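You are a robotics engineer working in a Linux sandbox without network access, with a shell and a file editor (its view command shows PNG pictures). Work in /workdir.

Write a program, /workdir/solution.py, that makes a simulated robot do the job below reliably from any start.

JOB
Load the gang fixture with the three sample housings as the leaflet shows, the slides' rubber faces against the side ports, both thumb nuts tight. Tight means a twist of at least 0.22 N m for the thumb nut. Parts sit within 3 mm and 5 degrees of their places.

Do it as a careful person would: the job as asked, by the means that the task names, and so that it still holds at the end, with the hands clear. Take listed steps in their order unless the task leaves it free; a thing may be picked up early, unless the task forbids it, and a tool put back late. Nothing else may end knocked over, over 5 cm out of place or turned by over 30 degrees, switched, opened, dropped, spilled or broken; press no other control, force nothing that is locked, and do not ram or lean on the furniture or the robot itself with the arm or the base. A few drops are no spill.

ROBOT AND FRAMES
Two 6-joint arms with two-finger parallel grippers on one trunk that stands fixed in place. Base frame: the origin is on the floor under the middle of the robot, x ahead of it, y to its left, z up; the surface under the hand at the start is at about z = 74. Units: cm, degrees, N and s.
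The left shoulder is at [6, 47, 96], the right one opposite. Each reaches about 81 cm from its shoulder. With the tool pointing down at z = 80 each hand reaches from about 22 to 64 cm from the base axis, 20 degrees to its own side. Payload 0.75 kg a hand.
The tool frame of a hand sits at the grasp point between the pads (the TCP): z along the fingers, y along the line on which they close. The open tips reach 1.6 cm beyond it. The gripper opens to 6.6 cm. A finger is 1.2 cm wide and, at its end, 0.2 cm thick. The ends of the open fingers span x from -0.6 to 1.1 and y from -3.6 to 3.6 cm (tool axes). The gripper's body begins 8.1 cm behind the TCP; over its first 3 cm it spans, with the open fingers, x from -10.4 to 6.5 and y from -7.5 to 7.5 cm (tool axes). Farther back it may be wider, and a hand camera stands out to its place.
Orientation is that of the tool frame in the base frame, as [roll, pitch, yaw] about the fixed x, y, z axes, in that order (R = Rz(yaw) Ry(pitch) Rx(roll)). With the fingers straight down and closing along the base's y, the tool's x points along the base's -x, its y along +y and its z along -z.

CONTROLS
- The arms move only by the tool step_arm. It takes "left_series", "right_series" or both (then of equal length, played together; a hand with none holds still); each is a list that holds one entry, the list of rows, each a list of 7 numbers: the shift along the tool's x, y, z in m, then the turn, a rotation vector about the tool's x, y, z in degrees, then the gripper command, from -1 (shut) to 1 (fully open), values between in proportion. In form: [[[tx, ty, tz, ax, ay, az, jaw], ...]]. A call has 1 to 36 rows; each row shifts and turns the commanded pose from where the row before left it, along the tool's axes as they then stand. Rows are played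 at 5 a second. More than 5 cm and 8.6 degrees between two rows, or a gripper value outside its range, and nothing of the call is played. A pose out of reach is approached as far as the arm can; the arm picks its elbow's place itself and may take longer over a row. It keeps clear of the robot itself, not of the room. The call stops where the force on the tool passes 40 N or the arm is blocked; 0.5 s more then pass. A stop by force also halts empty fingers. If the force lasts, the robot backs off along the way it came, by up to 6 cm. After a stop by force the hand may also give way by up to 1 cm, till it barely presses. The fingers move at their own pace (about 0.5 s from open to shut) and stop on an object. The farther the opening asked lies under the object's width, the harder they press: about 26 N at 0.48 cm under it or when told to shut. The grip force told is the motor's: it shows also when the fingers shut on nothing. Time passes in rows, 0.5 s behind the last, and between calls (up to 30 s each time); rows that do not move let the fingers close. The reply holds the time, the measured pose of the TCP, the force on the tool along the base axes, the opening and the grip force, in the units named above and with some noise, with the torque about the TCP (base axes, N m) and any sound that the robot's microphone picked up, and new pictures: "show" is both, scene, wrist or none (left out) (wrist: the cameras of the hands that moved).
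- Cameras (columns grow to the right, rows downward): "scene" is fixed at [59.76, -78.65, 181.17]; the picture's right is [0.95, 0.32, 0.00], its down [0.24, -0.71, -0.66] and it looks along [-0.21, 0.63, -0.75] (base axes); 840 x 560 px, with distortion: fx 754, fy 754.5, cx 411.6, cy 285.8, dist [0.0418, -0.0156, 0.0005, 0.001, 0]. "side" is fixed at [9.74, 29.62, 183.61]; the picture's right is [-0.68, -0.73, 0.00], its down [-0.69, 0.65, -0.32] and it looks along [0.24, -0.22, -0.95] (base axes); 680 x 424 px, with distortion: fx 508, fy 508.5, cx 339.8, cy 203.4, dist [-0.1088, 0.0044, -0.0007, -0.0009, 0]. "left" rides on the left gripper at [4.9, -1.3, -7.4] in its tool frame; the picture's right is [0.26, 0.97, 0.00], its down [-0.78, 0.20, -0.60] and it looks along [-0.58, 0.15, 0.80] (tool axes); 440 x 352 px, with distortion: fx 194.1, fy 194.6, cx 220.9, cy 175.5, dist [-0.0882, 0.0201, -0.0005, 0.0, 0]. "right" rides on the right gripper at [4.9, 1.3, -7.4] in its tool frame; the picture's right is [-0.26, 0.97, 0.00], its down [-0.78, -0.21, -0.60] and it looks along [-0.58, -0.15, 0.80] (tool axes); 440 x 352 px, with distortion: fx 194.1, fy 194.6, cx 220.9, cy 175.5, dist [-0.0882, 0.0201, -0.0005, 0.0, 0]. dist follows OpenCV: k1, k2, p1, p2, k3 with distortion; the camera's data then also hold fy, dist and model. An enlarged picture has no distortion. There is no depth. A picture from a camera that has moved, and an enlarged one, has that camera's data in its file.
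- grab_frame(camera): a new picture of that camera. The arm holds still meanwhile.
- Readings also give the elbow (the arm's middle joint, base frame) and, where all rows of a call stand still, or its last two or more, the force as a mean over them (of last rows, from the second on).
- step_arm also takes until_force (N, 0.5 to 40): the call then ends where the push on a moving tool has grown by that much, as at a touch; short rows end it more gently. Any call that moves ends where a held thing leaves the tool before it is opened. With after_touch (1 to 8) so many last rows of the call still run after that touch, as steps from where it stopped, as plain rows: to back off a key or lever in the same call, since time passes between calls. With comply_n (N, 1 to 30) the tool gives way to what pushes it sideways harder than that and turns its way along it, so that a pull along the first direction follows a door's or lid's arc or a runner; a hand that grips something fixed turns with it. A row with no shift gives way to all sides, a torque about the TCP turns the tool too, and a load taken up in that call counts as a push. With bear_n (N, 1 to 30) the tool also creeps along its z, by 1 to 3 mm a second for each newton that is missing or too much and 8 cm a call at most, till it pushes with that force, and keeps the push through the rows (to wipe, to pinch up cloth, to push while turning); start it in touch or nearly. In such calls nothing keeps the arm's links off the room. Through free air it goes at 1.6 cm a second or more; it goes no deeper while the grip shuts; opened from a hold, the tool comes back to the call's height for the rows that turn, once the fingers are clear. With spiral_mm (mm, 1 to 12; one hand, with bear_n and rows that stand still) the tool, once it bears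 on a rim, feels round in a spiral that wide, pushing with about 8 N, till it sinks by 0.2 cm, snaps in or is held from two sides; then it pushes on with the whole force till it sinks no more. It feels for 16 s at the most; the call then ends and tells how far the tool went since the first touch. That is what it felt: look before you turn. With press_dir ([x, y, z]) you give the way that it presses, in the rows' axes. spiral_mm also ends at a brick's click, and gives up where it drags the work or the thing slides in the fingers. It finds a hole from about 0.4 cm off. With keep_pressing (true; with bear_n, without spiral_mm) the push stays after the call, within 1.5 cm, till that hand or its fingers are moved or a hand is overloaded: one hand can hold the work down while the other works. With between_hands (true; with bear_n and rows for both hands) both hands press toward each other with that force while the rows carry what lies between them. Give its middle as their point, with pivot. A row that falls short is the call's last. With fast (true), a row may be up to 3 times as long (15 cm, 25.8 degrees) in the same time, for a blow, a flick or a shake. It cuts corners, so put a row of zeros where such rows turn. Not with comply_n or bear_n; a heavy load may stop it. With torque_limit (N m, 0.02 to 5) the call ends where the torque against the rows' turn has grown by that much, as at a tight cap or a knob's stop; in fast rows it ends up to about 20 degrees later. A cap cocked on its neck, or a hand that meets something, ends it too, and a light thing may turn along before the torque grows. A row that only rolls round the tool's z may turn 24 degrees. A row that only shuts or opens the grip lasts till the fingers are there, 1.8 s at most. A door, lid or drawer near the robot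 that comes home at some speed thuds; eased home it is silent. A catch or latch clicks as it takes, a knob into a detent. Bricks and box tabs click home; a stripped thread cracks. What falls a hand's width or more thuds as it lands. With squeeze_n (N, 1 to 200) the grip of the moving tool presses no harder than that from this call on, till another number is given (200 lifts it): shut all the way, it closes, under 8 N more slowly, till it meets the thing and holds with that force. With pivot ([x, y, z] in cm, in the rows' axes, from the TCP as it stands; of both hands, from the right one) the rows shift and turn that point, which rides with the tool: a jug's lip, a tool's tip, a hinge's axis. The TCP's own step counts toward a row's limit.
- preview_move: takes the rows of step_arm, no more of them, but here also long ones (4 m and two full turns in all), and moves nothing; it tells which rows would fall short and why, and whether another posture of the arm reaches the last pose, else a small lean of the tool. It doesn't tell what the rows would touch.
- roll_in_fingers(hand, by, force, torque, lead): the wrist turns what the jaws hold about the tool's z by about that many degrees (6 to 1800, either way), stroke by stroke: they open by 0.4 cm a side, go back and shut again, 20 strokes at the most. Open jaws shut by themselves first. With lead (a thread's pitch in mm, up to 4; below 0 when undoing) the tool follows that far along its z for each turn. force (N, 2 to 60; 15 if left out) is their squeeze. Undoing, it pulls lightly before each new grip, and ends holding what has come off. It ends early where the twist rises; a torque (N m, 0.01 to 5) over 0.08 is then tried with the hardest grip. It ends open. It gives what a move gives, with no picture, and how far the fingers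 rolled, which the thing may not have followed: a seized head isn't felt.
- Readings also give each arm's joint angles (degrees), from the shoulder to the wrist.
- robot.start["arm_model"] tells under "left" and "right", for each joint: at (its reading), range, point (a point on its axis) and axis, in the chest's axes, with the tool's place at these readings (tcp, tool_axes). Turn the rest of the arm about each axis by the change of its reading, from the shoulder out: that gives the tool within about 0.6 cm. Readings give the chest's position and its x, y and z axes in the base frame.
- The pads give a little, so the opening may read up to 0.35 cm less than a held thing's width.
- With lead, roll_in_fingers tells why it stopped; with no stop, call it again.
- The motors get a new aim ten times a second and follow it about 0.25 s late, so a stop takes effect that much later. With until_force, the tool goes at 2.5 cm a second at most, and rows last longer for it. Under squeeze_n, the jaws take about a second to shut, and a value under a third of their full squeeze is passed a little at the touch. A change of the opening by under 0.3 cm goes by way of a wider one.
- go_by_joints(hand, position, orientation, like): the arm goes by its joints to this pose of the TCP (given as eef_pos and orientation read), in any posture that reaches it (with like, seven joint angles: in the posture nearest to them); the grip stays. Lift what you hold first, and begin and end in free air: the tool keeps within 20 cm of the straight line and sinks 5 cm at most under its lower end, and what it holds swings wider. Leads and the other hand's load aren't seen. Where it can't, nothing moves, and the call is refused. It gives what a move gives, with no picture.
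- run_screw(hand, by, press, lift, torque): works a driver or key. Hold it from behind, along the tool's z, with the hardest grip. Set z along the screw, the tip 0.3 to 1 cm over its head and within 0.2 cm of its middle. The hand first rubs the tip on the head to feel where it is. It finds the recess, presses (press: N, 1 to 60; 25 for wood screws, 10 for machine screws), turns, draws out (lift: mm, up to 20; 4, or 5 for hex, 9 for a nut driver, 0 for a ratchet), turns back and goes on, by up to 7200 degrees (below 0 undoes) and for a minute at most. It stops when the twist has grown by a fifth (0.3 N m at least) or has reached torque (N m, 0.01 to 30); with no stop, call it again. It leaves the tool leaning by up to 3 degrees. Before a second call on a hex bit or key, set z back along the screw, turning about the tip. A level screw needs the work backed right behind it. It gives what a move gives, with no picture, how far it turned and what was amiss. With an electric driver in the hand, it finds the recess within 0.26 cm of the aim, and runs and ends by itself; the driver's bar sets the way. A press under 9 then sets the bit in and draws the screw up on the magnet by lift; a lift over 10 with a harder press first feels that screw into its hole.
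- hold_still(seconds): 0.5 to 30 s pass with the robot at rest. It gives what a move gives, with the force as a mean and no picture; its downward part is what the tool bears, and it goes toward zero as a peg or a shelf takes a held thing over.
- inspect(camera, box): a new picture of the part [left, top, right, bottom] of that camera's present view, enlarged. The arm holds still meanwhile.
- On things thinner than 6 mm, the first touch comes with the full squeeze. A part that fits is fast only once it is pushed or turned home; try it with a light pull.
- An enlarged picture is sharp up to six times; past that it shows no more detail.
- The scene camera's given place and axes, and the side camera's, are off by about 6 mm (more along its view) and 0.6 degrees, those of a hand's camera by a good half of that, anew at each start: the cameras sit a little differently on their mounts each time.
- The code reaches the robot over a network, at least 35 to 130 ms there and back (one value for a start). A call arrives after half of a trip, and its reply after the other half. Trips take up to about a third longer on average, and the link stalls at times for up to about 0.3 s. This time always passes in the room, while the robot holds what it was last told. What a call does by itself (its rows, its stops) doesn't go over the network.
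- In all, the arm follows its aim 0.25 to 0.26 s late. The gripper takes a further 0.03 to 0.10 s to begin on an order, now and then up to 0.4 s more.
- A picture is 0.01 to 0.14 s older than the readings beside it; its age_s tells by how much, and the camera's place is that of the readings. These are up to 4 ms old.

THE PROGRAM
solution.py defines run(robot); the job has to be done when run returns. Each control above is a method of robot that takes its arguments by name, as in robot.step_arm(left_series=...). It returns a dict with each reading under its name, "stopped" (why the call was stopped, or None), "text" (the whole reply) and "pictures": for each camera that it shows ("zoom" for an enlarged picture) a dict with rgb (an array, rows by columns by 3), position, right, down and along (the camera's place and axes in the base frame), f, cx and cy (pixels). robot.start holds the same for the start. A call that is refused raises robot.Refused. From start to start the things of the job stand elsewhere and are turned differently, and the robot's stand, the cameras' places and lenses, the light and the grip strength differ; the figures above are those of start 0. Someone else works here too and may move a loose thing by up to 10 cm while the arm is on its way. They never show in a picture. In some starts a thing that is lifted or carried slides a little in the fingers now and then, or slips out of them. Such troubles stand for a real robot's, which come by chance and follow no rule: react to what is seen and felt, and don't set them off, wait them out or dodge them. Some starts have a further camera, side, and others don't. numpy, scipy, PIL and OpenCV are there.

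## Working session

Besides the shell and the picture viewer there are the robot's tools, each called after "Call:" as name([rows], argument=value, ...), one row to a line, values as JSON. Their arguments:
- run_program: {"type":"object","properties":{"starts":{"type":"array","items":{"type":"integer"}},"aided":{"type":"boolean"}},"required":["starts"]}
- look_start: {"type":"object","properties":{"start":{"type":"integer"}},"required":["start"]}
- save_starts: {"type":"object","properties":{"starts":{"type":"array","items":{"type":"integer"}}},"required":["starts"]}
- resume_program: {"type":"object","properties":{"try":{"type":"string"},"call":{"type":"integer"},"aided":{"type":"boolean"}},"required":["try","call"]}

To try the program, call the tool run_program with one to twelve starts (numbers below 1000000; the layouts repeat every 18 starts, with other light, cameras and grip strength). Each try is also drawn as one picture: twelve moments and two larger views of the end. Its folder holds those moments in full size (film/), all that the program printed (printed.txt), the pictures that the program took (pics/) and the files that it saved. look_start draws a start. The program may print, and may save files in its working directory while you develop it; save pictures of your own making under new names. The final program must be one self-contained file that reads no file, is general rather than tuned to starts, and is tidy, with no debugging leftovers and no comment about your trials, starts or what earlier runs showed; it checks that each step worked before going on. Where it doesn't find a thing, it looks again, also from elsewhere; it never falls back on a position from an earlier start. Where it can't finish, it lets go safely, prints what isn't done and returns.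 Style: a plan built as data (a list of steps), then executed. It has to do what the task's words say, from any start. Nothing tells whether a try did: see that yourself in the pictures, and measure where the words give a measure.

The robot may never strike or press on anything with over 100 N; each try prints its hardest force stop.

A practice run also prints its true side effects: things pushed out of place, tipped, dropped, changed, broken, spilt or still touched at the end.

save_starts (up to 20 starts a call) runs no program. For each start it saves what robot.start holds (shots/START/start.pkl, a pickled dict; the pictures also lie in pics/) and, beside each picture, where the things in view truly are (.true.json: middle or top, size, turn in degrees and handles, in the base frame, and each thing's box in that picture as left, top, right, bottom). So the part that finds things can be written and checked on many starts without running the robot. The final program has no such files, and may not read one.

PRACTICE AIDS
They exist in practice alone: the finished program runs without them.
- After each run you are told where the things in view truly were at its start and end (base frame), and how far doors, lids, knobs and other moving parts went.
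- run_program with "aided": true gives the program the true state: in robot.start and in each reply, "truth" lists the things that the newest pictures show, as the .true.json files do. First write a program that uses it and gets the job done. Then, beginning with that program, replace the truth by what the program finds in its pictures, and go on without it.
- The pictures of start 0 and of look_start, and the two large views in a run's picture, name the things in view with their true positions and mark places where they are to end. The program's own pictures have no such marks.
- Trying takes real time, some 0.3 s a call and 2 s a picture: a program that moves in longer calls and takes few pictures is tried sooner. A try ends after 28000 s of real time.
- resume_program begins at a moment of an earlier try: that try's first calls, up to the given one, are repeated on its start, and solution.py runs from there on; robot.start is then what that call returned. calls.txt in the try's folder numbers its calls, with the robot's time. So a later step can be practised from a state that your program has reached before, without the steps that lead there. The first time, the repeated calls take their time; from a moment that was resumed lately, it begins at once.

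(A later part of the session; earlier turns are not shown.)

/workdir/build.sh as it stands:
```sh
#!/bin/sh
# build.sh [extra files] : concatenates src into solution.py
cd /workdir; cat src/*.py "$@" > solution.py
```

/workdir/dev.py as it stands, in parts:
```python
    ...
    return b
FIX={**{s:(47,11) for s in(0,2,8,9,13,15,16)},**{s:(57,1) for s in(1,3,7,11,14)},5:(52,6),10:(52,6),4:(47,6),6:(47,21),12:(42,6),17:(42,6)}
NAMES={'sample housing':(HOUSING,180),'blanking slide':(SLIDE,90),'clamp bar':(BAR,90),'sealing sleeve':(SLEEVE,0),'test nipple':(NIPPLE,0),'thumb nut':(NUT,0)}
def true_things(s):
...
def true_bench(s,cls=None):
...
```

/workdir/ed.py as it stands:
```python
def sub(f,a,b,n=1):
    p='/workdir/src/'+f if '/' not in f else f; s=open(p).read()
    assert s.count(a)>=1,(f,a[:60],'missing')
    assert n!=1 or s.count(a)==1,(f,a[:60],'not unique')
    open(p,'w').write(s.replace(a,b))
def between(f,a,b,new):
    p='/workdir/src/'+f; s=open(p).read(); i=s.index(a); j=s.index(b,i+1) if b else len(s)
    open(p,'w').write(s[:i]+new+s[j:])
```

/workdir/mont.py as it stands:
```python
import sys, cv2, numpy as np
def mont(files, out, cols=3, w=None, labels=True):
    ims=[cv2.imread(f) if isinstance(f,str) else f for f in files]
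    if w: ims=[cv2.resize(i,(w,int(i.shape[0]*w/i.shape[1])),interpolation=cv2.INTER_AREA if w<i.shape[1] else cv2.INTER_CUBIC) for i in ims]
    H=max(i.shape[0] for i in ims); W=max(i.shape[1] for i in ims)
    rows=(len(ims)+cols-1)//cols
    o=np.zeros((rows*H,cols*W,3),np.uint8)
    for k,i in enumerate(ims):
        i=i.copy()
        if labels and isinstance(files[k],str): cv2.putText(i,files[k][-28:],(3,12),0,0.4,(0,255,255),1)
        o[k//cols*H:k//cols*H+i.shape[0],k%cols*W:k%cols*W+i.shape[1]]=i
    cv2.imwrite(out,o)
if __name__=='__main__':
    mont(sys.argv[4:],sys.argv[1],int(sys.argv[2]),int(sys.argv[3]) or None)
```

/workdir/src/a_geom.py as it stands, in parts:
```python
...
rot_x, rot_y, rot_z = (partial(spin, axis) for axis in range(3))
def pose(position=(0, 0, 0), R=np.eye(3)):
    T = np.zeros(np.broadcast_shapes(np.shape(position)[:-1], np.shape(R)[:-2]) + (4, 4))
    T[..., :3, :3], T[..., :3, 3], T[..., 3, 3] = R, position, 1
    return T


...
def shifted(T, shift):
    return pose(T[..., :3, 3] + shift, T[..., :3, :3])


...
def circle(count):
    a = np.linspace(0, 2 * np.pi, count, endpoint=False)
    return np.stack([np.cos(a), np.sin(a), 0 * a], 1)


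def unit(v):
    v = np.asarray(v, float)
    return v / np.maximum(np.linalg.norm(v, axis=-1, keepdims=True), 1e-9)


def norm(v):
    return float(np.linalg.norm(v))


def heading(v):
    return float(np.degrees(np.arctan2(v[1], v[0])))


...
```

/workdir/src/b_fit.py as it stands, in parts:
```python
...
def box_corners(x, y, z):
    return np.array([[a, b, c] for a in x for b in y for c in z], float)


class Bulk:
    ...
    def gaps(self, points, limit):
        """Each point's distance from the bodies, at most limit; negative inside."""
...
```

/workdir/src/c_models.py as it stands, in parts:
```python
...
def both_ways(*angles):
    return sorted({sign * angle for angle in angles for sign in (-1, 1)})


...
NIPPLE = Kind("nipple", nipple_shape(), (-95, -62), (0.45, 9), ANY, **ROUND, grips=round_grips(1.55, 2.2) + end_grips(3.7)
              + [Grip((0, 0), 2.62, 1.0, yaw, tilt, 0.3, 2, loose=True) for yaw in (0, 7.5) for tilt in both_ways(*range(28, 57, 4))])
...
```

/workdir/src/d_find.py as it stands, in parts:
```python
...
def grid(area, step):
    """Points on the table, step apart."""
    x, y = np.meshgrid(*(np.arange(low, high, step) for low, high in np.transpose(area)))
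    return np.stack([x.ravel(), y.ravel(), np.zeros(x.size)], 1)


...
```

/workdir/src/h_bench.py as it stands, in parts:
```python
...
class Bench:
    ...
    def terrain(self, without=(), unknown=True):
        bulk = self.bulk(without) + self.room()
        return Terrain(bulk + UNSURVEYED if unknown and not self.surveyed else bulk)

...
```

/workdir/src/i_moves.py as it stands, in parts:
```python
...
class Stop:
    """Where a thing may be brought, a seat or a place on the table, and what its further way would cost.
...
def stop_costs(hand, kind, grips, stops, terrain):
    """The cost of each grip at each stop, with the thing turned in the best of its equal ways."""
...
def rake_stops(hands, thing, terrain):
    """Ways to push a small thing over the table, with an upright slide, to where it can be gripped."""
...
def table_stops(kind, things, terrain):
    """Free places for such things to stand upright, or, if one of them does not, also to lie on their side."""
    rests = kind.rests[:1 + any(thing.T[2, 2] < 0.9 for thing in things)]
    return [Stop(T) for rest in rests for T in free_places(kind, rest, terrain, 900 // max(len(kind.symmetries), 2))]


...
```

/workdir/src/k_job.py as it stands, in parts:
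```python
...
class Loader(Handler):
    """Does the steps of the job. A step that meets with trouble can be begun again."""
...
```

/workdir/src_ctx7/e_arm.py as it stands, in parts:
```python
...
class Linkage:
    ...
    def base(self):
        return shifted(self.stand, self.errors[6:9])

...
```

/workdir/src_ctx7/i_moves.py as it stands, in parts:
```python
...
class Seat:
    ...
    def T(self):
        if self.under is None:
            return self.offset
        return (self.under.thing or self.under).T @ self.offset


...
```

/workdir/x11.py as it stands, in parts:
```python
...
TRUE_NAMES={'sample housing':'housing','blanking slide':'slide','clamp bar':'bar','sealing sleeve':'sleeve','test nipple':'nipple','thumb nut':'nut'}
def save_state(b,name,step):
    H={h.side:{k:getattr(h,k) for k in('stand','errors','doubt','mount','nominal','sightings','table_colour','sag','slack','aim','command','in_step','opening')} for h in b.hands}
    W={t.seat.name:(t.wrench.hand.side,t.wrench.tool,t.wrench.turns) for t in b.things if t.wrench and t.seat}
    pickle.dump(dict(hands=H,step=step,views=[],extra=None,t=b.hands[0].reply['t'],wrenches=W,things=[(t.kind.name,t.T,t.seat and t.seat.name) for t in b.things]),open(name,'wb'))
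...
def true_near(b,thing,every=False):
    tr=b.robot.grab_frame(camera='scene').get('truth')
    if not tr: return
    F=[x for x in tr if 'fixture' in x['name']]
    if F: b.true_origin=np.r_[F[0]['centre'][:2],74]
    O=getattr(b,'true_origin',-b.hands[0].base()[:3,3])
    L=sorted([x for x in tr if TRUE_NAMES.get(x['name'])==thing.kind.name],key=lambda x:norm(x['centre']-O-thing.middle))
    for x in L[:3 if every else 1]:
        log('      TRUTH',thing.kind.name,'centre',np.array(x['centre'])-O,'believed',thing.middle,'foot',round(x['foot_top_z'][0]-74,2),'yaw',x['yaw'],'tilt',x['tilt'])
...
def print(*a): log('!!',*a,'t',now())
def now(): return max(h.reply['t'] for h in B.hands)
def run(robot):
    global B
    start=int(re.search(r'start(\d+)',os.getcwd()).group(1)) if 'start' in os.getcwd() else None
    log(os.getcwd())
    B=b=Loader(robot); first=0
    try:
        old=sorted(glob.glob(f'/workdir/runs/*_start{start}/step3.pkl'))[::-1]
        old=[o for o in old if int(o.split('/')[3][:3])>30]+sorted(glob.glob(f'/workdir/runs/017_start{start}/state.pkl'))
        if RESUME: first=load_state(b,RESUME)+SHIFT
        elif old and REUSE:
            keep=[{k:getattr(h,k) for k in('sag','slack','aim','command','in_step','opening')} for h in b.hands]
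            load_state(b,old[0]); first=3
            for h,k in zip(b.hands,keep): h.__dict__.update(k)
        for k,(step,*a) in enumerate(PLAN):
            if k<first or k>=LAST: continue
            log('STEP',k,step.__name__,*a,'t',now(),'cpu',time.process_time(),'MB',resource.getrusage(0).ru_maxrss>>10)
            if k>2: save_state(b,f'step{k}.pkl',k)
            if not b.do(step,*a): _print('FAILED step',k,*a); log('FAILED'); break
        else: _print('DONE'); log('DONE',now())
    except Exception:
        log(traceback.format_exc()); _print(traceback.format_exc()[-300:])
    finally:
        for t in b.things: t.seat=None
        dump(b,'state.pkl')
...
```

```bash
cd /workdir && cat > t37.py <<'E'
from dev import *
b=true_bench(5,Loader); t=[t for t in b.things if t.kind is NIPPLE and t.T[0,3]>9][0]
print(t.T[:3,3]); ter=b.terrain([t]); t0=time.time()
G=rake_stops(b.hands,t,ter); print(len(G),time.time()-t0)
for g in G[:6]: print(g.T[:3,3],heading(g.T[:,0]),g.sweep,g.onward)
middle=t.middle*(X+Y); outline=(t.corners-middle)*(X+Y); foot=grid([[-1, -2.6], [1.1, 2.7]], 0.4)
for a in range(60,100,5):
  for d in(17,20,23):
    way=d*rot_z(a)[:,0]; steps=np.linspace(0*way,way,24)
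    c=np.min([stop_costs(h,NIPPLE,NIPPLE.grips,[Stop(pose(middle+way))],ter).min() for h in b.hands])
    R=rot_z(a)
    print(a,d,ter.gaps(pose(middle + steps), 0.6 * outline, 0)[0].min(),c,[float(ter.gaps(shifted(pose(middle + R @ [-2.4, aside, 0.7], R),steps),foot,0)[0].min().round(1)) for aside in(0,-.7,-1.3)])
E
python3 t37.py
```

```text
[11.9 -7.9  0. ]
114 2.2602291107177734
[ 11.9  -10.28   0.7 ] 90.0 [ 0.  23.7  0. ] 10.371530279659225
[ 11.9  -10.28   0.7 ] -90.00000000000001 [ 0.  23.7  0. ] 10.371530279659225
[ 12.17 -10.38   0.7 ] 80.0 [ 4.12 23.34  0.  ] 11.183836481454803
[ 12.17 -10.38   0.7 ] -100.00000000000001 [ 4.12 23.34  0.  ] 11.183836481454803
[ 12.6  -10.28   0.7 ] 90.0 [ 0.  23.7  0. ] 11.561530279659225
[ 12.6  -10.28   0.7 ] -90.00000000000001 [ 0.  23.7  0. ] 11.561530279659225
60 17 0.0 inf [-7.2, -3.0, -3.9]
60 20 -1.301073670387268 inf [-7.2, -4.2, -5.4]
60 23 -2.5673916339874268 inf [-7.2, -5.7, -6.6]
65 17 0.0 inf [-0.7, -0.8, -1.7]
65 20 0.0 7.143252701328208 [-0.7, -1.7, -2.7]
65 23 0.0 5.693168145265558 [-1.4, -2.6, -3.7]
70 17 0.0 6.9433765117371005 [-0.7, -0.7, 0.3]
70 20 0.0 5.29586661560605 [-0.7, -0.7, -0.1]
70 23 0.0 4.512727597086332 [-0.7, -0.7, -0.6]
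75 17 0.0 6.159274732686518 [-0.7, 0.7, 0.7]
75 20 0.0 5.1421433208527905 [-0.7, 0.7, 0.7]
75 23 0.0 3.4816899645289276 [-0.7, 0.7, 0.7]
80 17 0.0 5.602052914435573 [-0.7, 0.7, 0.7]
80 20 0.0 4.7426102024372945 [-0.7, 0.7, 0.7]
80 23 0.0 2.8935526140927252 [-0.7, 0.7, 0.7]
85 17 0.0 inf [-0.7, 0.7, 0.7]
85 20 0.0 4.422607723946692 [-0.7, 0.7, 0.7]
85 23 0.0 2.9625377203694807 [-0.7, 0.7, 0.7]
90 17 0.0 inf [0.7, 0.7, 0.7]
90 20 0.0 4.843898323505918 [0.7, 0.7, 0.7]
90 23 0.0 2.7819821559106175 [0.7, 0.7, 0.7]
95 17 0.0 inf [-7.2, -0.7, 0.7]
95 20 0.0 inf [-7.2, -0.7, -0.7]
95 23 0.0 3.4628372929947844 [-7.2, -0.7, -0.7]
```

```bash
cd /workdir && python3 - <<'E'
from ed import *
between('i_moves.py','def rake_stops(','def table_stops(','''def rake_stops(hands, thing, terrain):
    """Ways to push a small thing over the table, with an upright slide, to or toward where it can be gripped."""
    kind, middle, stops = thing.kind, thing.middle * (X + Y), []
    outline, foot = (thing.corners - middle) * (X + Y), grid([[-1, -2.6], [1.1, 2.7]], 0.4)
    ways = (circle(36) * np.arange(5, 27, 3)[:, None, None]).reshape(-1, 3)
    ways = ways[terrain.gaps(pose(middle + np.linspace(0 * ways, ways, 24)), 0.6 * outline, 0)[0].min(0) > -0.05]
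    if not len(ways):
        return []
    ends, apart = [Stop(pose(middle + way)) for way in ways], np.linalg.norm(ways[:, None] - ways, axis=2)
    costs = np.min([stop_costs(hand, kind, kind.grips, ends, terrain).min(1) for hand in hands], 0)
    costs = np.minimum(costs, 6 + (np.minimum(costs, 99) + 0.7 * apart).min(1))
    for way, cost in zip(ways, (apart < 3.3) @ costs / (apart < 3.3).sum(1)):
        for skew, aside, flip in box_corners(both_ways(0, 10, 20), both_ways(0, 0.7, 1.3), (0, 180)):
            R = rot_z(heading(way) + skew)
            T = pose(middle + R @ [(outline @ R[:, 0]).min() - 1.3, aside, 0.7], R @ rot_z(flip))
            adrift = abs(0.7 * np.radians(skew) * norm(way) + aside)
            if adrift < 2 and terrain.gaps(shifted(T, np.linspace(0 * way, way, 24)), foot, 0)[0].min() > 0:
                stops.append(Stop(T, onward=2 * cost + 0.15 * norm(way) + abs(aside) + adrift ** 2, sweep=way + 0.7 * unit(way)))
    return sorted(stops, key=lambda stop: stop.onward)[:600]


''')
E
(LAST=6 python3 t25.py 5 8 10 & LAST=6 python3 t25.py 9 13; wait)
```

```text
== 9 (47, 11) 4 moves 44 s 223 MB: sli(-6,-24)l48w1.2y-90 SWEEP[-1.5 -8.6] face 60 tilt48>(15,-6)[33] sli(15,-6)l48w1.2y-90>(-2,30)[11] sli(-2,30)l30w1.2y-90 SWEEP[ 5.  13.8] face 70 tilt30>(12,-6)[9] sli(12,-6)l30w1.2y-90>(-20,-14)[10] ||
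== 13 (47, 11) 4 moves 40 s 315 MB: sli(-7,-23)l36w1.2y-90 SWEEP[ 3.1 17.4] face 70 tilt36>(12,-7)[13] sli(12,-7)l36w1.2y-90>(8,24)[11] sli(8,24)l42w1.2y-90 SWEEP[ 3.1 17.4] face 70 tilt42>(13,-12)[17] sli(13,-12)l42w1.2y-90>(8,30)[11] ||
== 5 (52, 6) 4 moves 50 s 278 MB: sli(-1,-25)r53w4.5y-16c2.8 SWEEP[-1.  -5.6] face 60 tilt53>(13,-6)[56] sli(13,-6)r53w4.5y-16c2.8>(-20,-16)[16] sli(9,-24)r42w4.5y-9c1.6 SWEEP[-0.  -5.7] face 70 tilt42>(12,-12)[43] sli(12,-12)r42w4.5y-9c1.6>(-14,8)[13] ||
== 8 (47, 11) 3 moves 25 s 318 MB: sli(-1,-24)r0w4.38y0>(-12,-24)[20] sli(-12,-24)l36w1.2y-90 SWEEP[ 3.1 17.4] face 70 tilt36>(14,-7)[12] sli(14,-7)l36w1.2y-90>(11,28)[11] ||
== 10 (52, 6) 3 moves 36 s 318 MB: bar(-16,2)l0>(-16,2)[9] sli(-5,-25)r42w1.2y-90 SWEEP[  2.  -11.5] face -70 tilt42>(12,-10)[16] sli(12,-10)r42w1.2y-90>(-12,0)[12] ||
```

```bash
cd /workdir && python3 - <<'E'
s=open('x11.py').read()
s=s.replace("""    F=[x for x in tr if 'fixture' in x['name']]
    if F: b.true_origin=np.r_[F[0]['centre'][:2],74]
    O=getattr(b,'true_origin',-b.hands[0].base()[:3,3])
""","""    O=np.r_[FIX[b.start%18],74]
""")
s=s.replace("B=b=Loader(robot); first=0","B=b=Loader(robot); first=0; b.start=start")
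s=s.replace("def save_state(","FIX={**{s:(47,11) for s in(0,2,8,9,13,15,16)},**{s:(57,1) for s in(1,3,7,11,14)},5:(52,6),10:(52,6),4:(47,6),6:(47,21),12:(42,6),17:(42,6)}\ndef save_state(")
s=s.replace("def run(robot):","""_search=Loader.search
def search(self,thing):
    try: _search(self,thing)
    finally: true_near(self,thing,True)
Loader.search=search
def run(robot):""")
open('x11.py','w').write(s)
E
ls runs/*/step3.pkl | tr '\n' ' '; (python3 t25.py 1 3 12 4 > tmp/o1 & python3 t25.py 2 7 14 17 > tmp/o2; wait; cat tmp/o1 tmp/o2)
```

```text
runs/020_start0/step3.pkl runs/020_start12/step3.pkl runs/021_start0/step3.pkl runs/021_start12/step3.pkl runs/023_start0/step3.pkl runs/023_start12/step3.pkl runs/033_start1/step3.pkl runs/033_start11/step3.pkl runs/033_start12/step3.pkl runs/033_start15/step3.pkl runs/033_start17/step3.pkl runs/033_start2/step3.pkl runs/033_start3/step3.pkl runs/033_start4/step3.pkl runs/033_start6/step3.pkl runs/033_start7/step3.pkl == 1 (57, 1) 26 moves 44 s 196 MB: bar(-15,-1)l8>(-13,18)[16] || hou(0,46)l8>l[22] hou(-2,9)l30>m[15] hou(-2,0)r36>r[5] hou(4,36)l16>(-19,40)[19] hou(-19,40)l8>(9,40)[11] hou(9,40)l30>m[4] hou(10,25)l30>(1,36)[11] hou(1,36)l8>l[2] sli(-6,-25)r0w1.2y-90>(-16,-14)[22] sli(-16,-14)l53w4.5y-20c3.8>m[13] sli(-1,-26)r0w1.2y-90>(-20,-14)[14] sli(-20,-14)l42w4.38y0>l[6] sli(4,-26)r42w4.5y9c1.6>r[9] sle(-5,-44)r0>(-19,-2)[8] sle(-19,-2)l20>l[1] sle(12,-43)r35>m[4] sle(-20,-21)r20>r[2] nip(-20,-7)l20>l[1] nip(-12,-38)r35>m[4] nip(4,-18)r15>(-21,-11)[16] nip(-21,-11)r41>r[7] bar(-13,18)l42>b[9] nut(-11,35)l0>(-20,-1)[13] nut(-20,-1)r5c4.5>r[6] nut(-16,27)l1c1.5>l[3]
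== 3 (57, 1) 21 moves 60 s 196 MB: bar(-14,0)l8>(-13,11)[17] || hou(4,22)l30>m[15] hou(-2,0)r36>r[5] hou(6,43)l30>m[4] hou(-2,34)l8>l[1] sli(-9,-25)r0w4.38y0>(-16,-14)[22] sli(-16,-14)l53w4.5y-20c3.8>m[13] sli(-4,-24)r0w1.2y-90>(-20,-14)[14] sli(-20,-14)l42w4.38y0>l[6] sli(-14,-25)r45w4.38y0c2.0>r[13] sle(-20,5)l20>l[2] sle(-21,-9)l28>m[4] sle(-21,-30)r20>r[2] nip(-5,-44)r0>(-22,-4)[7] nip(-22,-4)l20>l[1] nip(8,-24)r35>m[4] nip(10,-39)r20>r[2] bar(-13,11)l42>b[9] nut(-19,22)l0>(-20,-1)[13] nut(-20,-1)r5c4.5>r[6] nut(-14,40)l1c1.5>l[3]
== 12 (42, 6) 18 moves 23 s 196 MB: bar(-18,9)l7c2.3>(-13,18)[11] || hou(10,33)l8>r[1] hou(8,24)l0>m[0] hou(5,43)l16>l[1] sli(5,-25)r42w1.2y-90>m[6] sli(0,-25)r0w4.38y0>(-20,-6)[8] sli(-20,-6)l0w1.2y-90>l[0] sli(-5,-26)r23w1.2y-90>r[3] sle(-12,-19)l20>l[3] sle(12,-23)r20>m[2] sle(21,-28)r20>r[2] nip(-14,-34)r35>l[5] nip(-8,-40)r20>m[2] nip(-13,-40)r0>r[1] bar(-13,18)l0>b[1] nut(-5,28)l0>(-19,-2)[8] nut(-19,-2)r0>r[1] nut(-15,31)l0>l[2]
== 4 (47, 6) 18 moves 22 s 196 MB: bar(-14,3)l0>(-13,17)[7] || hou(3,24)l16>r[2] hou(2,33)l0>m[0] hou(-6,43)l8>l[1] sli(-8,-24)l48w1.2y-90>m[9] sli(-3,-24)r0w1.2y-90>(-18,-7)[9] sli(-18,-7)l8w4.38y0>l[0] sli(1,-23)r36w4.38y0>r[5] sle(-19,-3)l0>l[0] sle(12,-21)r28>m[3] sle(14,-36)r10>r[1] nip(-13,-35)r42>l[8] nip(4,-32)r28>m[3] nip(-11,-31)r10>r[1] bar(-13,17)l8>b[1] nut(-18,26)l0>(-20,-8)[7] nut(-20,-8)r0>r[0] nut(-19,36)l0>l[2]
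== 2 (47, 11) 19 moves 23 s 195 MB: bar(-14,-10)l0>(-19,-4)[7] nip(18,-14)r49>(-13,5)[18] || hou(10,23)l8>r[1] hou(9,30)l0>m[0] hou(-5,44)l8>l[1] sli(-8,-26)l42w1.2y-90>m[7] sli(-3,-26)r0w1.2y-90>(-22,-10)[9] sli(-22,-10)l0w1.2y-90>l[0] sli(2,-26)r48w1.2y-90>r[8] sle(-20,-26)l28>l[3] sle(17,-26)r35>m[6] sle(-14,-34)r20>r[2] nip(-13,5)l10>l[1] nip(20,-36)r35>m[4] nip(-9,-42)r20>r[2] bar(-19,-4)l0>b[0] nut(-13,20)l0>(-20,-12)[9] nut(-20,-12)r1c1.5>r[3] nut(-13,28)l0>l[1]
== 7 (57, 1) 21 moves 30 s 195 MB: bar(-16,4)l8>(-19,4)[15] || hou(14,21)l30>m[15] hou(-2,0)r36>r[5] hou(6,30)l30>m[4] hou(4,41)l8>l[1] sli(-5,-23)r0w1.2y-90>(-14,-14)[22] sli(-14,-14)l53w4.5y-20c3.8>m[13] sli(-0,-23)r0w1.2y-90>(-13,-12)[15] sli(-13,-12)l42w4.38y0>l[6] sli(4,-23)r42w4.5y9c1.6>r[8] sle(-11,-19)r20>(-13,0)[10] sle(-13,0)l20>l[2] sle(-18,-42)r35>m[5] sle(-12,-36)r20>r[2] nip(-19,-18)l42>l[6] nip(-20,-31)r35>m[4] nip(-11,-23)r20>r[2] bar(-19,4)l42>b[9] nut(-16,26)l0>(-20,-1)[13] nut(-20,-1)r5c4.5>r[6] nut(-16,41)l1c1.5>l[3]
== 14 (57, 1) 21 moves 58 s 195 MB: bar(-14,-2)l16>(-14,17)[17] || hou(0,42)l0>(-20,9)[9] hou(-20,9)r16>r[2] hou(-2,24)l30>m[4] hou(6,33)l8>l[1] sli(-9,-26)r0w4.38y0>(-16,-14)[22] sli(-16,-14)l53w4.5y-20c3.8>m[13] sli(-4,-25)r0w1.2y-90>(-20,-14)[14] sli(-20,-14)l42w4.38y0>l[6] sli(1,-25)r45w4.38y0c2.0>r[12] sle(-20,-2)l20>l[1] sle(2,-40)r35>m[5] sle(-22,-21)r20>r[2] nip(-11,-36)r0>(-22,-4)[7] nip(-22,-4)l20>l[1] nip(-17,-24)r35>m[4] nip(7,-25)r20>r[2] bar(-14,17)l42c1.5>b[9] nut(-12,38)l0>(-20,-1)[13] nut(-20,-1)r5c4.5>r[6] nut(-20,26)l1c1.5>l[3]
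== 17 (42, 6) 18 moves 19 s 196 MB: bar(-19,1)l7c2.3>(-16,-4)[13] || hou(13,43)l8>r[1] hou(6,33)l0>m[0] hou(2,25)l8>l[1] sli(2,-25)r42w1.2y-90>m[6] sli(7,-24)r0w4.38y0>(-20,-7)[8] sli(-20,-7)l0w1.2y-90>l[0] sli(-2,-26)r23w4.38y0>r[2] sle(-7,-39)r35>l[7] sle(19,-32)r20>m[2] sle(19,-27)r10>r[1] nip(10,-15)r35>l[5] nip(-13,-27)r20>m[2] nip(-12,-26)r34>r[9] bar(-16,-4)l0>b[2] nut(-14,26)l0>(-19,-2)[8] nut(-19,-2)r0>r[1] nut(-11,34)l0>l[1]
```

```bash
cd /workdir && ./build.sh xlog.py x11.py && python3 -c "import ast;ast.parse(open('solution.py').read())"
```

```text
(no output)
```

Call:
run_program(starts=[5,8,9,10,13,1,3,12,4,14], aided=true)

```text
start 5: the program ran to its end; ended at 845 s after 341 calls; force stops 0; side effects: none; picture: runs/034_start5/film.png
truly, at the start (base frame, cm): sample housing middle [54.5, 30.7, 79.2], turned 174.0 degrees; blanking slide middle [51.1, -18.6, 79.9], turned -85.0 degrees; sealing sleeve middle [54.1, -38.7, 74.9], turned 85.0 degrees; test nipple middle [43.6, -29.1, 75.8], turned 99.0 degrees; sample housing middle [58.2, 39.6, 79.2], turned 173.0 degrees; blanking slide middle [55.9, -18.2, 79.9], turned -85.0 degrees; sealing sleeve middle [40.2, -20.5, 74.9], turned -146.0 degrees; test nipple middle [34.8, -16.6, 75.8], turned -20.0 degrees; sample housing middle [47.8, 50.1, 79.2], turned -162.0 degrees; blanking slide middle [60.7, -17.8, 79.9], turned -85.0 degrees; sealing sleeve middle [34.1, -34.9, 74.9], turned -89.0 degrees; test nipple middle [63.9, -1.9, 75.8], turned -106.0 degrees; clamp bar middle [33.3, 7.3, 74.6], turned -82.0 degrees; thumb nut middle [37.5, 28.2, 74.9], turned -5.0 degrees; thumb nut middle [36.0, 38.2, 74.9], turned 147.0 degrees; nipple holder middle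 [54.0, -27.0, 75.0], turned -90.0 degrees
truly, at the end (base frame, cm): sample housing middle [39.2, 30.9, 77.8], turned -148.0 degrees; blanking slide middle [37.3, 14.0, 79.3], turned -29.0 degrees; sealing sleeve middle [54.1, -38.7, 74.9], turned 85.0 degrees; test nipple middle [43.6, -29.1, 75.8], turned 99.0 degrees; sample housing middle [50.5, -3.0, 81.4], turned 180.0 degrees; blanking slide middle [55.9, -18.2, 79.9], turned -85.0 degrees; sealing sleeve middle [40.2, -20.5, 74.9], turned -146.0 degrees; test nipple middle [34.8, -16.6, 75.8], turned -20.0 degrees; sample housing middle [50.5, 6.0, 81.4], turned 180.0 degrees; blanking slide middle [60.7, -17.8, 79.9], turned -85.0 degrees; sealing sleeve middle [34.1, -34.9, 74.9], turned -89.0 degrees; clamp bar middle [33.3, 7.3, 74.6], turned -82.0 degrees; thumb nut middle [35.4, 30.9, 75.1], turned 5.0 degrees; thumb nut middle [36.0, 38.2, 74.9], turned 147.0 degrees; slide holder middle [56.0, -18.2, 75.5], turned -85.0 degrees; brown mailer left inner wall middle [42.8, -58.8, 74.1], turned to 0.0 degrees (shut 90.0, open 0.0)
truly, parts that move: brown mailer left inner wall turns from 90 (shut) to 0 (open) degrees: 0 at the start, 0 to 0 on the way, 0 at the end; brown mailer left wall top turns from 90 (shut) to 0 (open) degrees: 0 at the start, 0 to 0 on the way, 0 at the end
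FAILED step 8 left housing

start 8: the program ran to its end; ended at 1220 s after 720 calls; force stops 0; side effects: none; picture: runs/034_start8/film.png
truly, at the start (base frame, cm): sample housing middle [45.1, 34.8, 79.2], turned -174.0 degrees; blanking slide middle [46.1, -12.5, 79.9], turned -99.0 degrees; sealing sleeve middle [36.2, -26.0, 74.9], turned 167.0 degrees; test nipple middle [48.9, -28.7, 75.8], turned -24.0 degrees; sample housing middle [46.3, 45.9, 79.2], turned 180.0 degrees; blanking slide middle [50.8, -13.2, 79.9], turned -99.0 degrees; sealing sleeve middle [53.9, -33.3, 74.9], turned 82.0 degrees; test nipple middle [39.9, -11.7, 75.8], turned 101.0 degrees; sample housing middle [46.4, 55.6, 79.2], turned -173.0 degrees; blanking slide middle [55.6, -13.9, 79.9], turned -99.0 degrees; sealing sleeve middle [63.2, 5.6, 74.9], turned -109.0 degrees; test nipple middle [37.7, -21.1, 75.8], turned -77.0 degrees; clamp bar middle [29.9, -5.0, 74.6], turned 79.0 degrees; thumb nut middle [30.8, 27.5, 74.9], turned -43.0 degrees; thumb nut middle [32.5, 50.3, 74.9], turned 16.0 degrees; slide holder middle [50.9, -13.2, 75.5], turned -99.0 degrees
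truly, at the end (base frame, cm): sample housing middle [45.6, 20.0, 81.4], turned -180.0 degrees; blanking slide middle [53.6, 11.0, 81.5], turned -90.0 degrees; sealing sleeve middle [46.0, 11.0, 84.3], turned 62.0 degrees; test nipple middle [46.0, 11.0, 85.8], turned 96.0 degrees; sample housing middle [45.6, 11.0, 81.4], turned -179.0 degrees; blanking slide middle [53.6, 20.0, 81.5], turned -90.0 degrees; sealing sleeve middle [46.0, 2.1, 84.3], turned 53.0 degrees; test nipple middle [46.1, 19.9, 85.8], turned 162.0 degrees; sample housing middle [45.5, 2.1, 81.4], turned 180.0 degrees; blanking slide middle [53.6, 2.0, 81.5], turned -90.0 degrees; sealing sleeve middle [46.1, 20.0, 84.2], turned -92.0 degrees; test nipple middle [46.0, 2.1, 85.8], turned -124.0 degrees; clamp bar middle [45.9, 10.9, 87.1], turned 90.0 degrees; thumb nut middle [46.0, -4.5, 88.7], turned -13.0 degrees; thumb nut middle [46.0, 26.5, 88.6], turned 86.0 degrees; brown mailer left wall top middle [37.8, -57.3, 74.1], turned to 0.0 degrees (shut 90.0, open 0.0)
truly, parts that move: brown mailer left wall top turns from 90 (shut) to 0 (open) degrees: 0 at the start, 0 to 0 on the way, 0 at the end
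DONE

start 9: the program ran to its end; ended at 1981 s after 1153 calls; force stops 1, the hardest at 46 N; side effects: none; picture: runs/034_start9/film.png
truly, at the start (base frame, cm): sample housing middle [55.2, 33.8, 79.2], turned -177.0 degrees; blanking slide middle [40.6, -13.5, 79.9], turned -90.0 degrees; sealing sleeve middle [60.0, 3.0, 74.9], turned 29.0 degrees; test nipple middle [39.4, -32.2, 75.8], turned 167.0 degrees; sample housing middle [47.8, 47.9, 79.2], turned 171.0 degrees; blanking slide middle [45.4, -13.4, 79.9], turned -90.0 degrees; sealing sleeve middle [33.0, -19.2, 74.9], turned -169.0 degrees; test nipple middle [62.1, -26.2, 75.8], turned 58.0 degrees; sample housing middle [43.5, 57.3, 79.2], turned -6.0 degrees; blanking slide middle [50.2, -13.4, 79.9], turned -90.0 degrees; sealing sleeve middle [57.0, -11.8, 74.9], turned 171.0 degrees; test nipple middle [60.1, 7.9, 75.1], turned 113.0 degrees; clamp bar middle [30.5, 6.2, 74.6], turned -82.0 degrees; thumb nut middle [33.7, 32.1, 74.9], turned -80.0 degrees; thumb nut middle [33.1, 38.5, 74.9], turned -178.0 degrees; slide holder middle [45.5, -13.4, 75.5], turned -90.0 degrees
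truly, at the end (base frame, cm): sample housing middle [45.5, 2.0, 81.4], turned 180.0 degrees; blanking slide middle [53.6, 11.0, 81.5], turned -90.0 degrees; sealing sleeve middle [46.0, 11.1, 84.3], turned 14.0 degrees; test nipple middle [46.0, 19.9, 85.8], turned -29.0 degrees; sample housing middle [45.5, 11.1, 81.4], turned 180.0 degrees; blanking slide middle [53.6, 20.0, 81.5], turned -90.0 degrees; sealing sleeve middle [46.0, 19.9, 84.2], turned -19.0 degrees; test nipple middle [46.0, 11.1, 85.8], turned 43.0 degrees; sample housing middle [45.5, 20.0, 81.4], turned 180.0 degrees; blanking slide middle [53.6, 2.0, 81.5], turned -90.0 degrees; sealing sleeve middle [46.1, 2.0, 84.3], turned -179.0 degrees; test nipple middle [46.0, 1.9, 85.8], turned 147.0 degrees; clamp bar middle [45.9, 11.1, 87.1], turned -90.0 degrees; thumb nut middle [46.0, -4.5, 88.7], turned 100.0 degrees; thumb nut middle [46.0, 26.5, 88.6], turned -100.0 degrees; brown mailer left wall top middle [37.8, -57.3, 74.1], turned to 0.0 degrees (shut 90.0, open 0.0)
truly, parts that move: brown mailer left wall top turns from 90 (shut) to 0 (open) degrees: 0 at the start, 0 to 0 on the way, 0 at the end
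DONE

start 10: the program ran to its end; ended at 978 s after 620 calls; force stops 0; side effects: none; picture: runs/034_start10/film.png
truly, at the start (base frame, cm): sample housing middle [49.6, 29.8, 79.2], turned -169.0 degrees; blanking slide middle [37.1, -17.6, 79.9], turned -100.0 degrees; sealing sleeve middle [40.3, -29.1, 74.9], turned 8.0 degrees; test nipple middle [30.8, -20.2, 75.8], turned 77.0 degrees; sample housing middle [56.6, 39.2, 79.2], turned 176.0 degrees; blanking slide middle [41.9, -18.4, 79.9], turned -100.0 degrees; sealing sleeve middle [30.2, 8.7, 74.9], turned -161.0 degrees; test nipple middle [58.4, -37.9, 75.8], turned 26.0 degrees; sample housing middle [55.4, 50.5, 79.2], turned -178.0 degrees; blanking slide middle [46.6, -19.2, 79.9], turned -100.0 degrees; sealing sleeve middle [31.0, -13.5, 74.9], turned -3.0 degrees; test nipple middle [66.4, -5.8, 75.8], turned -77.0 degrees; clamp bar middle [36.4, 7.6, 74.6], turned -93.0 degrees; thumb nut middle [34.0, 30.3, 74.9], turned 18.0 degrees; thumb nut middle [35.9, 41.1, 74.9], turned -8.0 degrees; slide holder middle [41.9, -18.4, 75.5], turned -100.0 degrees
truly, at the end (base frame, cm): sample housing middle [50.6, -2.9, 81.4], turned -180.0 degrees; blanking slide middle [58.6, 15.0, 81.5], turned -90.0 degrees; sealing sleeve middle [51.1, -2.9, 84.3], turned -83.0 degrees; test nipple middle [51.0, 14.9, 85.8], turned 167.0 degrees; sample housing middle [50.5, 14.9, 81.4], turned -180.0 degrees; blanking slide middle [58.6, -3.0, 81.5], turned -90.0 degrees; sealing sleeve middle [51.0, 14.9, 84.3], turned -100.0 degrees; test nipple middle [50.9, 5.9, 85.8], turned 11.0 degrees; sample housing middle [50.4, 5.9, 81.4], turned -180.0 degrees; blanking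 slide middle [58.6, 6.0, 81.5], turned -90.0 degrees; sealing sleeve middle [50.9, 5.9, 84.3], turned 59.0 degrees; test nipple middle [51.1, -2.9, 85.8], turned -76.0 degrees; clamp bar middle [50.9, 6.0, 87.2], turned -90.0 degrees; thumb nut middle [51.6, -15.8, 74.9], turned 108.0 degrees; thumb nut middle [51.0, -9.5, 88.8], turned -52.0 degrees; slide holder middle [41.9, -18.5, 75.5], turned -100.0 degrees
truly, parts that move: brown mailer left inner wall turns from 90 (shut) to 0 (open) degrees: 0 at the start, 0 to 0 on the way, 0 at the end
FAILED step 20 left nut

start 13: the program ran to its end; ended at 1613 s after 840 calls; force stops 0; side effects: none; picture: runs/034_start13/film.png
truly, at the start (base frame, cm): sample housing middle [48.1, 32.8, 79.2], turned 141.0 degrees; blanking slide middle [40.4, -11.8, 79.9], turned -92.0 degrees; sealing sleeve middle [28.3, -8.0, 74.9], turned 74.0 degrees; test nipple middle [59.2, -20.7, 75.8], turned -180.0 degrees; sample housing middle [54.4, 47.8, 79.2], turned -170.0 degrees; blanking slide middle [45.2, -12.0, 79.9], turned -92.0 degrees; sealing sleeve middle [30.1, -17.2, 74.9], turned -120.0 degrees; test nipple middle [61.5, 5.7, 75.8], turned 97.0 degrees; sample housing middle [46.0, 57.2, 79.2], turned -170.0 degrees; blanking slide middle [50.0, -12.2, 79.9], turned -92.0 degrees; sealing sleeve middle [59.4, -10.5, 74.9], turned 107.0 degrees; test nipple middle [62.4, 1.0, 75.8], turned 105.0 degrees; clamp bar middle [29.8, 13.5, 74.6], turned -99.0 degrees; thumb nut middle [34.1, 34.5, 74.9], turned 154.0 degrees; thumb nut middle [28.3, 45.7, 74.9], turned -12.0 degrees; slide holder middle [45.3, -12.0, 75.5], turned -92.0 degrees
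truly, at the end (base frame, cm): sample housing middle [45.6, 11.1, 81.4], turned 180.0 degrees; blanking slide middle [53.6, 11.0, 81.5], turned -90.0 degrees; sealing sleeve middle [45.9, 20.0, 84.2], turned 135.0 degrees; test nipple middle [46.0, 11.0, 85.8], turned -179.0 degrees; sample housing middle [45.6, 2.1, 81.4], turned 180.0 degrees; blanking slide middle [53.6, 2.0, 81.5], turned -90.0 degrees; sealing sleeve middle [46.1, 11.1, 84.3], turned -46.0 degrees; test nipple middle [45.9, 20.0, 85.8], turned -142.0 degrees; sample housing middle [45.4, 20.0, 81.4], turned 180.0 degrees; blanking slide middle [53.6, 20.0, 81.5], turned -90.0 degrees; sealing sleeve middle [46.1, 2.1, 84.3], turned 104.0 degrees; test nipple middle [46.1, 2.1, 85.8], turned 162.0 degrees; clamp bar middle [45.9, 10.9, 87.1], turned -90.0 degrees; thumb nut middle [46.0, -4.5, 88.7], turned -27.0 degrees; thumb nut middle [46.0, 26.5, 88.6], turned 69.0 degrees; brown mailer left wall top middle [37.8, -57.3, 74.1], turned to 0.0 degrees (shut 90.0, open 0.0)
truly, parts that move: brown mailer left wall top turns from 90 (shut) to 0 (open) degrees: 0 at the start, 0 to 0 on the way, 0 at the end; brown mailer left inner wall turns from 90 (shut) to 0 (open) degrees: 0 at the start, 0 to 0 on the way, 0 at the end
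DONE

start 1: the program ran to its end; ended at 1972 s after 913 calls; force stops 0; side effects: none; picture: runs/034_start1/film.png
truly, at the start (base frame, cm): sample housing middle [67.3, 25.6, 79.2], turned -16.0 degrees; blanking slide middle [50.9, -24.2, 79.9], turned -95.0 degrees; sealing sleeve middle [52.3, -43.2, 74.9], turned 135.0 degrees; test nipple middle [36.7, -5.9, 75.8], turned -167.0 degrees; sample housing middle [60.9, 36.8, 79.2], turned -13.0 degrees; blanking slide middle [55.7, -24.6, 79.9], turned -95.0 degrees; sealing sleeve middle [68.7, -41.8, 74.9], turned 145.0 degrees; test nipple middle [44.9, -36.7, 75.8], turned 54.0 degrees; sample housing middle [57.0, 46.8, 79.2], turned 174.0 degrees; blanking slide middle [60.5, -25.0, 79.9], turned -95.0 degrees; sealing sleeve middle [37.2, -20.3, 74.9], turned -130.0 degrees; test nipple middle [60.8, -19.0, 75.1], turned 9.0 degrees; clamp bar middle [42.0, 0.4, 74.6], turned -88.0 degrees; thumb nut middle [41.3, 28.0, 74.9], turned -116.0 degrees; thumb nut middle [46.1, 35.9, 74.9], turned -27.0 degrees; slide holder middle [55.7, -24.6, 75.5], turned -95.0 degrees
truly, at the end (base frame, cm): sample housing middle [55.4, 10.0, 81.4], turned 180.0 degrees; blanking slide middle [63.6, 10.0, 81.5], turned -90.0 degrees; sealing sleeve middle [52.3, -43.2, 74.9], turned 135.0 degrees; test nipple middle [36.7, -5.9, 75.8], turned -167.0 degrees; sample housing middle [55.4, 1.1, 81.4], turned -180.0 degrees; blanking slide middle [69.2, -4.9, 74.6], turned -1.0 degrees; sealing sleeve middle [68.7, -41.8, 74.9], turned 145.0 degrees; test nipple middle [44.9, -36.7, 75.8], turned 54.0 degrees; sample housing middle [55.6, -7.9, 81.4], turned -180.0 degrees; blanking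 slide middle [63.6, 1.0, 81.5], turned -90.0 degrees; sealing sleeve middle [37.2, -20.3, 74.9], turned -130.0 degrees; test nipple middle [60.8, -19.0, 75.1], turned 9.0 degrees; clamp bar middle [44.2, 19.2, 74.6], turned -120.0 degrees; thumb nut middle [48.2, 33.7, 75.2], turned -137.0 degrees; thumb nut middle [46.1, 36.0, 74.9], turned -24.0 degrees; leaflet middle [81.1, -8.8, 87.3], turned -90.0 degrees
truly, parts that move: brown mailer left inner wall turns from 90 (shut) to 0 (open) degrees: 0 at the start, 0 to 0 on the way, 0 at the end
FAILED step 11 right slide

start 3: the program ran to its end; ended at 1406 s after 718 calls; force stops 0; side effects: none; picture: runs/034_start3/film.png
truly, at the start (base frame, cm): sample housing middle [61.3, 22.7, 79.2], turned 154.0 degrees; blanking slide middle [43.0, -24.3, 79.9], turned -81.0 degrees; sealing sleeve middle [36.0, -8.1, 74.9], turned 8.0 degrees; test nipple middle [65.1, -22.9, 75.8], turned -76.0 degrees; sample housing middle [55.5, 35.1, 79.2], turned 180.0 degrees; blanking slide middle [47.7, -23.6, 79.9], turned -81.0 degrees; sealing sleeve middle [37.2, 6.1, 74.9], turned 137.0 degrees; test nipple middle [52.0, -42.9, 75.8], turned 164.0 degrees; sample housing middle [63.5, 44.2, 79.2], turned -175.0 degrees; blanking slide middle [52.5, -22.9, 79.9], turned -81.0 degrees; sealing sleeve middle [36.3, -29.2, 74.9], turned 163.0 degrees; test nipple middle [67.4, -38.0, 75.8], turned 66.0 degrees; clamp bar middle [43.0, 1.0, 74.6], turned -90.0 degrees; thumb nut middle [37.9, 23.2, 74.9], turned 5.0 degrees; thumb nut middle [42.6, 41.1, 74.9], turned -105.0 degrees; brown mailer left front ear middle [39.2, -72.1, 74.1], turned to -0.0 degrees (shut 90.0, open 0.0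)
truly, at the end (base frame, cm): sample housing middle [54.7, -8.7, 80.3], turned 150.0 degrees; blanking slide middle [63.6, 10.0, 81.5], turned -90.0 degrees; sealing sleeve middle [68.5, 29.5, 75.3], turned 81.0 degrees; test nipple middle [65.1, -22.9, 75.8], turned -76.0 degrees; sample housing middle [55.4, 10.1, 81.4], turned -180.0 degrees; blanking slide middle [63.6, 1.0, 81.5], turned -90.0 degrees; sealing sleeve middle [55.9, 10.1, 84.3], turned 169.0 degrees; test nipple middle [52.0, -42.9, 75.8], turned 164.0 degrees; sample housing middle [35.2, -6.2, 76.5], turned 136.0 degrees; blanking slide middle [63.6, -8.0, 81.5], turned -90.0 degrees; sealing sleeve middle [54.6, 0.3, 77.5], turned -38.0 degrees; test nipple middle [67.4, -38.0, 75.8], turned 66.0 degrees; clamp bar middle [44.4, 11.9, 74.6], turned -90.0 degrees; thumb nut middle [37.9, 23.2, 74.9], turned 5.0 degrees; thumb nut middle [42.6, 41.1, 74.9], turned -105.0 degrees; slide holder middle [47.8, -23.6, 75.5], turned -81.0 degrees
truly, parts that move: brown mailer left front ear turns from 90 (shut) to 0 (open) degrees: -0 at the start, -0 to -0 on the way, -0 at the end; brown mailer left inner wall turns from 90 (shut) to 0 (open) degrees: 0 at the start, 0 to 0 on the way, 0 at the end
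FAILED step 13 middle sleeve

start 12: the program ran to its end; ended at 268 s after 130 calls; force stops 0; side effects: none; picture: runs/034_start12/film.png
truly, at the start (base frame, cm): sample housing middle [50.0, 30.0, 79.2], turned -178.0 degrees; blanking slide middle [37.2, -19.8, 79.9], turned -83.0 degrees; sealing sleeve middle [54.2, -17.4, 74.9], turned 50.0 degrees; test nipple middle [28.6, -34.4, 75.8], turned 22.0 degrees; sample housing middle [51.5, 39.2, 79.2], turned 178.0 degrees; blanking slide middle [42.0, -19.3, 79.9], turned -83.0 degrees; sealing sleeve middle [62.8, -21.9, 74.9], turned -89.0 degrees; test nipple middle [27.6, -28.3, 75.8], turned -143.0 degrees; sample housing middle [46.7, 49.3, 79.2], turned -6.0 degrees; blanking slide middle [46.7, -18.7, 79.9], turned -83.0 degrees; sealing sleeve middle [30.2, -13.1, 74.9], turned -151.0 degrees; test nipple middle [33.9, -34.4, 75.8], turned 116.0 degrees; clamp bar middle [24.4, 14.6, 74.6], turned -73.0 degrees; thumb nut middle [37.2, 33.7, 74.9], turned 116.0 degrees; thumb nut middle [27.2, 37.0, 74.9], turned -108.0 degrees; slide holder middle [42.0, -19.2, 75.5], turned -83.0 degrees
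truly, at the end (base frame, cm): sample housing middle [40.6, -3.1, 81.4], turned 180.0 degrees; blanking slide middle [37.2, -19.8, 79.9], turned -83.0 degrees; sealing sleeve middle [54.2, -17.4, 74.9], turned 50.0 degrees; test nipple middle [28.6, -34.4, 75.8], turned 22.0 degrees; sample housing middle [43.9, 41.5, 76.5], turned 169.0 degrees; blanking slide middle [42.0, -19.3, 79.9], turned -83.0 degrees; sealing sleeve middle [62.8, -21.9, 74.9], turned -89.0 degrees; test nipple middle [27.6, -28.3, 75.8], turned -143.0 degrees; sample housing middle [40.4, 6.0, 81.4], turned 180.0 degrees; blanking slide middle [46.7, -18.7, 79.9], turned -83.0 degrees; sealing sleeve middle [30.2, -13.1, 74.9], turned -151.0 degrees; test nipple middle [33.9, -34.4, 75.8], turned 116.0 degrees; clamp bar middle [29.0, 26.0, 74.6], turned -105.0 degrees; thumb nut middle [35.4, 32.2, 74.9], turned 118.0 degrees; thumb nut middle [27.2, 37.0, 74.9], turned -108.0 degrees; slide holder middle [42.0, -19.2, 75.5], turned -83.0 degrees
FAILED step 8 left housing

start 4: the program ran to its end; ended at 1097 s after 642 calls; force stops 0; side effects: none; picture: runs/034_start4/film.png
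truly, at the start (base frame, cm): sample housing middle [50.1, 30.3, 79.2], turned 172.0 degrees; blanking slide middle [38.9, -18.4, 79.9], turned -83.0 degrees; sealing sleeve middle [60.7, -30.3, 74.9], turned 43.0 degrees; test nipple middle [50.5, -25.8, 76.6], turned 45.0 degrees; sample housing middle [49.4, 38.8, 79.2], turned 177.0 degrees; blanking slide middle [43.6, -17.8, 79.9], turned -83.0 degrees; sealing sleeve middle [59.1, -14.6, 74.9], turned -105.0 degrees; test nipple middle [35.8, -24.7, 75.8], turned -82.0 degrees; sample housing middle [40.7, 49.2, 79.2], turned -163.0 degrees; blanking slide middle [48.4, -17.2, 79.9], turned -83.0 degrees; sealing sleeve middle [27.7, 2.6, 74.9], turned 7.0 degrees; test nipple middle [34.4, -29.2, 75.8], turned 1.0 degrees; clamp bar middle [32.6, 9.3, 74.6], turned 90.0 degrees; thumb nut middle [29.3, 31.6, 74.9], turned -124.0 degrees; thumb nut middle [28.1, 42.1, 74.9], turned -7.0 degrees; slide holder middle [43.7, -17.8, 75.5], turned -83.0 degrees
truly, at the end (base frame, cm): sample housing middle [45.5, -3.0, 81.4], turned 180.0 degrees; blanking slide middle [53.6, 6.0, 81.5], turned -90.0 degrees; sealing sleeve middle [46.0, -2.9, 84.3], turned 30.0 degrees; test nipple middle [46.0, -2.9, 85.8], turned 76.0 degrees; sample housing middle [45.5, 5.9, 81.4], turned 180.0 degrees; blanking slide middle [53.6, 15.0, 81.5], turned -90.0 degrees; sealing sleeve middle [46.0, 5.9, 84.3], turned -105.0 degrees; test nipple middle [45.9, 5.9, 85.8], turned -157.0 degrees; sample housing middle [45.6, 15.0, 81.4], turned 180.0 degrees; blanking slide middle [53.6, -3.0, 81.5], turned -90.0 degrees; sealing sleeve middle [46.1, 15.0, 84.2], turned 67.0 degrees; test nipple middle [46.0, 15.0, 85.8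], turned 16.0 degrees; clamp bar middle [45.9, 5.9, 87.2], turned 90.0 degrees; thumb nut middle [46.0, -9.5, 88.7], turned -148.0 degrees; thumb nut middle [46.0, 21.5, 88.6], turned 94.0 degrees; brown mailer left inner wall middle [37.8, -58.8, 74.1], turned to 0.0 degrees (shut 90.0, open 0.0)
truly, parts that move: brown mailer left inner wall turns from 90 (shut) to 0 (open) degrees: 0 at the start, 0 to 0 on the way, 0 at the end
DONE

start 14: the program ran to its end; ended at 1767 s after 1086 calls; force stops 0; side effects: none; picture: runs/034_start14/film.png
truly, at the start (base frame, cm): sample housing middle [55.5, 25.1, 79.2], turned -174.0 degrees; blanking slide middle [48.4, -24.8, 79.9], turned -85.0 degrees; sealing sleeve middle [59.4, -38.6, 74.9], turned 27.0 degrees; test nipple middle [40.2, -23.5, 75.8], turned -105.0 degrees; sample housing middle [62.7, 34.0, 79.2], turned 177.0 degrees; blanking slide middle [53.2, -24.3, 79.9], turned -85.0 degrees; sealing sleeve middle [35.1, -20.3, 74.9], turned -112.0 degrees; test nipple middle [63.6, -23.6, 75.8], turned 149.0 degrees; sample housing middle [57.3, 43.1, 79.2], turned 177.0 degrees; blanking slide middle [58.0, -23.9, 79.9], turned -85.0 degrees; sealing sleeve middle [37.1, -1.3, 74.9], turned 79.0 degrees; test nipple middle [46.4, -34.6, 75.8], turned -37.0 degrees; clamp bar middle [42.8, -1.2, 74.6], turned -90.0 degrees; thumb nut middle [36.6, 27.2, 74.9], turned 55.0 degrees; thumb nut middle [44.5, 39.0, 74.9], turned -1.0 degrees; slide holder middle [53.3, -24.3, 75.5], turned -85.0 degrees
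truly, at the end (base frame, cm): sample housing middle [55.5, 1.0, 81.4], turned 180.0 degrees; blanking slide middle [63.6, 1.1, 81.5], turned -90.0 degrees; sealing sleeve middle [55.9, 1.0, 84.3], turned 103.0 degrees; test nipple middle [56.0, -7.9, 85.8], turned -176.0 degrees; sample housing middle [55.5, 10.1, 81.4], turned 180.0 degrees; blanking slide middle [63.6, 10.0, 81.5], turned -90.0 degrees; sealing sleeve middle [56.0, -7.9, 84.3], turned 144.0 degrees; test nipple middle [56.0, 1.0, 85.8], turned 149.0 degrees; sample housing middle [55.5, -7.9, 81.4], turned 180.0 degrees; blanking slide middle [63.6, -7.9, 81.5], turned -90.0 degrees; sealing sleeve middle [56.0, 10.1, 84.3], turned 123.0 degrees; test nipple middle [56.0, 10.1, 85.8], turned 52.0 degrees; clamp bar middle [56.0, 1.1, 87.2], turned 90.0 degrees; thumb nut middle [56.0, -14.5, 88.8], turned 65.0 degrees; thumb nut middle [91.1, -48.5, 74.9], turned -83.0 degrees; slide holder middle [53.1, -24.4, 75.5], turned -85.0 degrees
truly, parts that move: brown mailer left inner wall turns from 90 (shut) to 0 (open) degrees: 0 at the start, 0 to 0 on the way, 0 at the end
FAILED step 20 left nut
```

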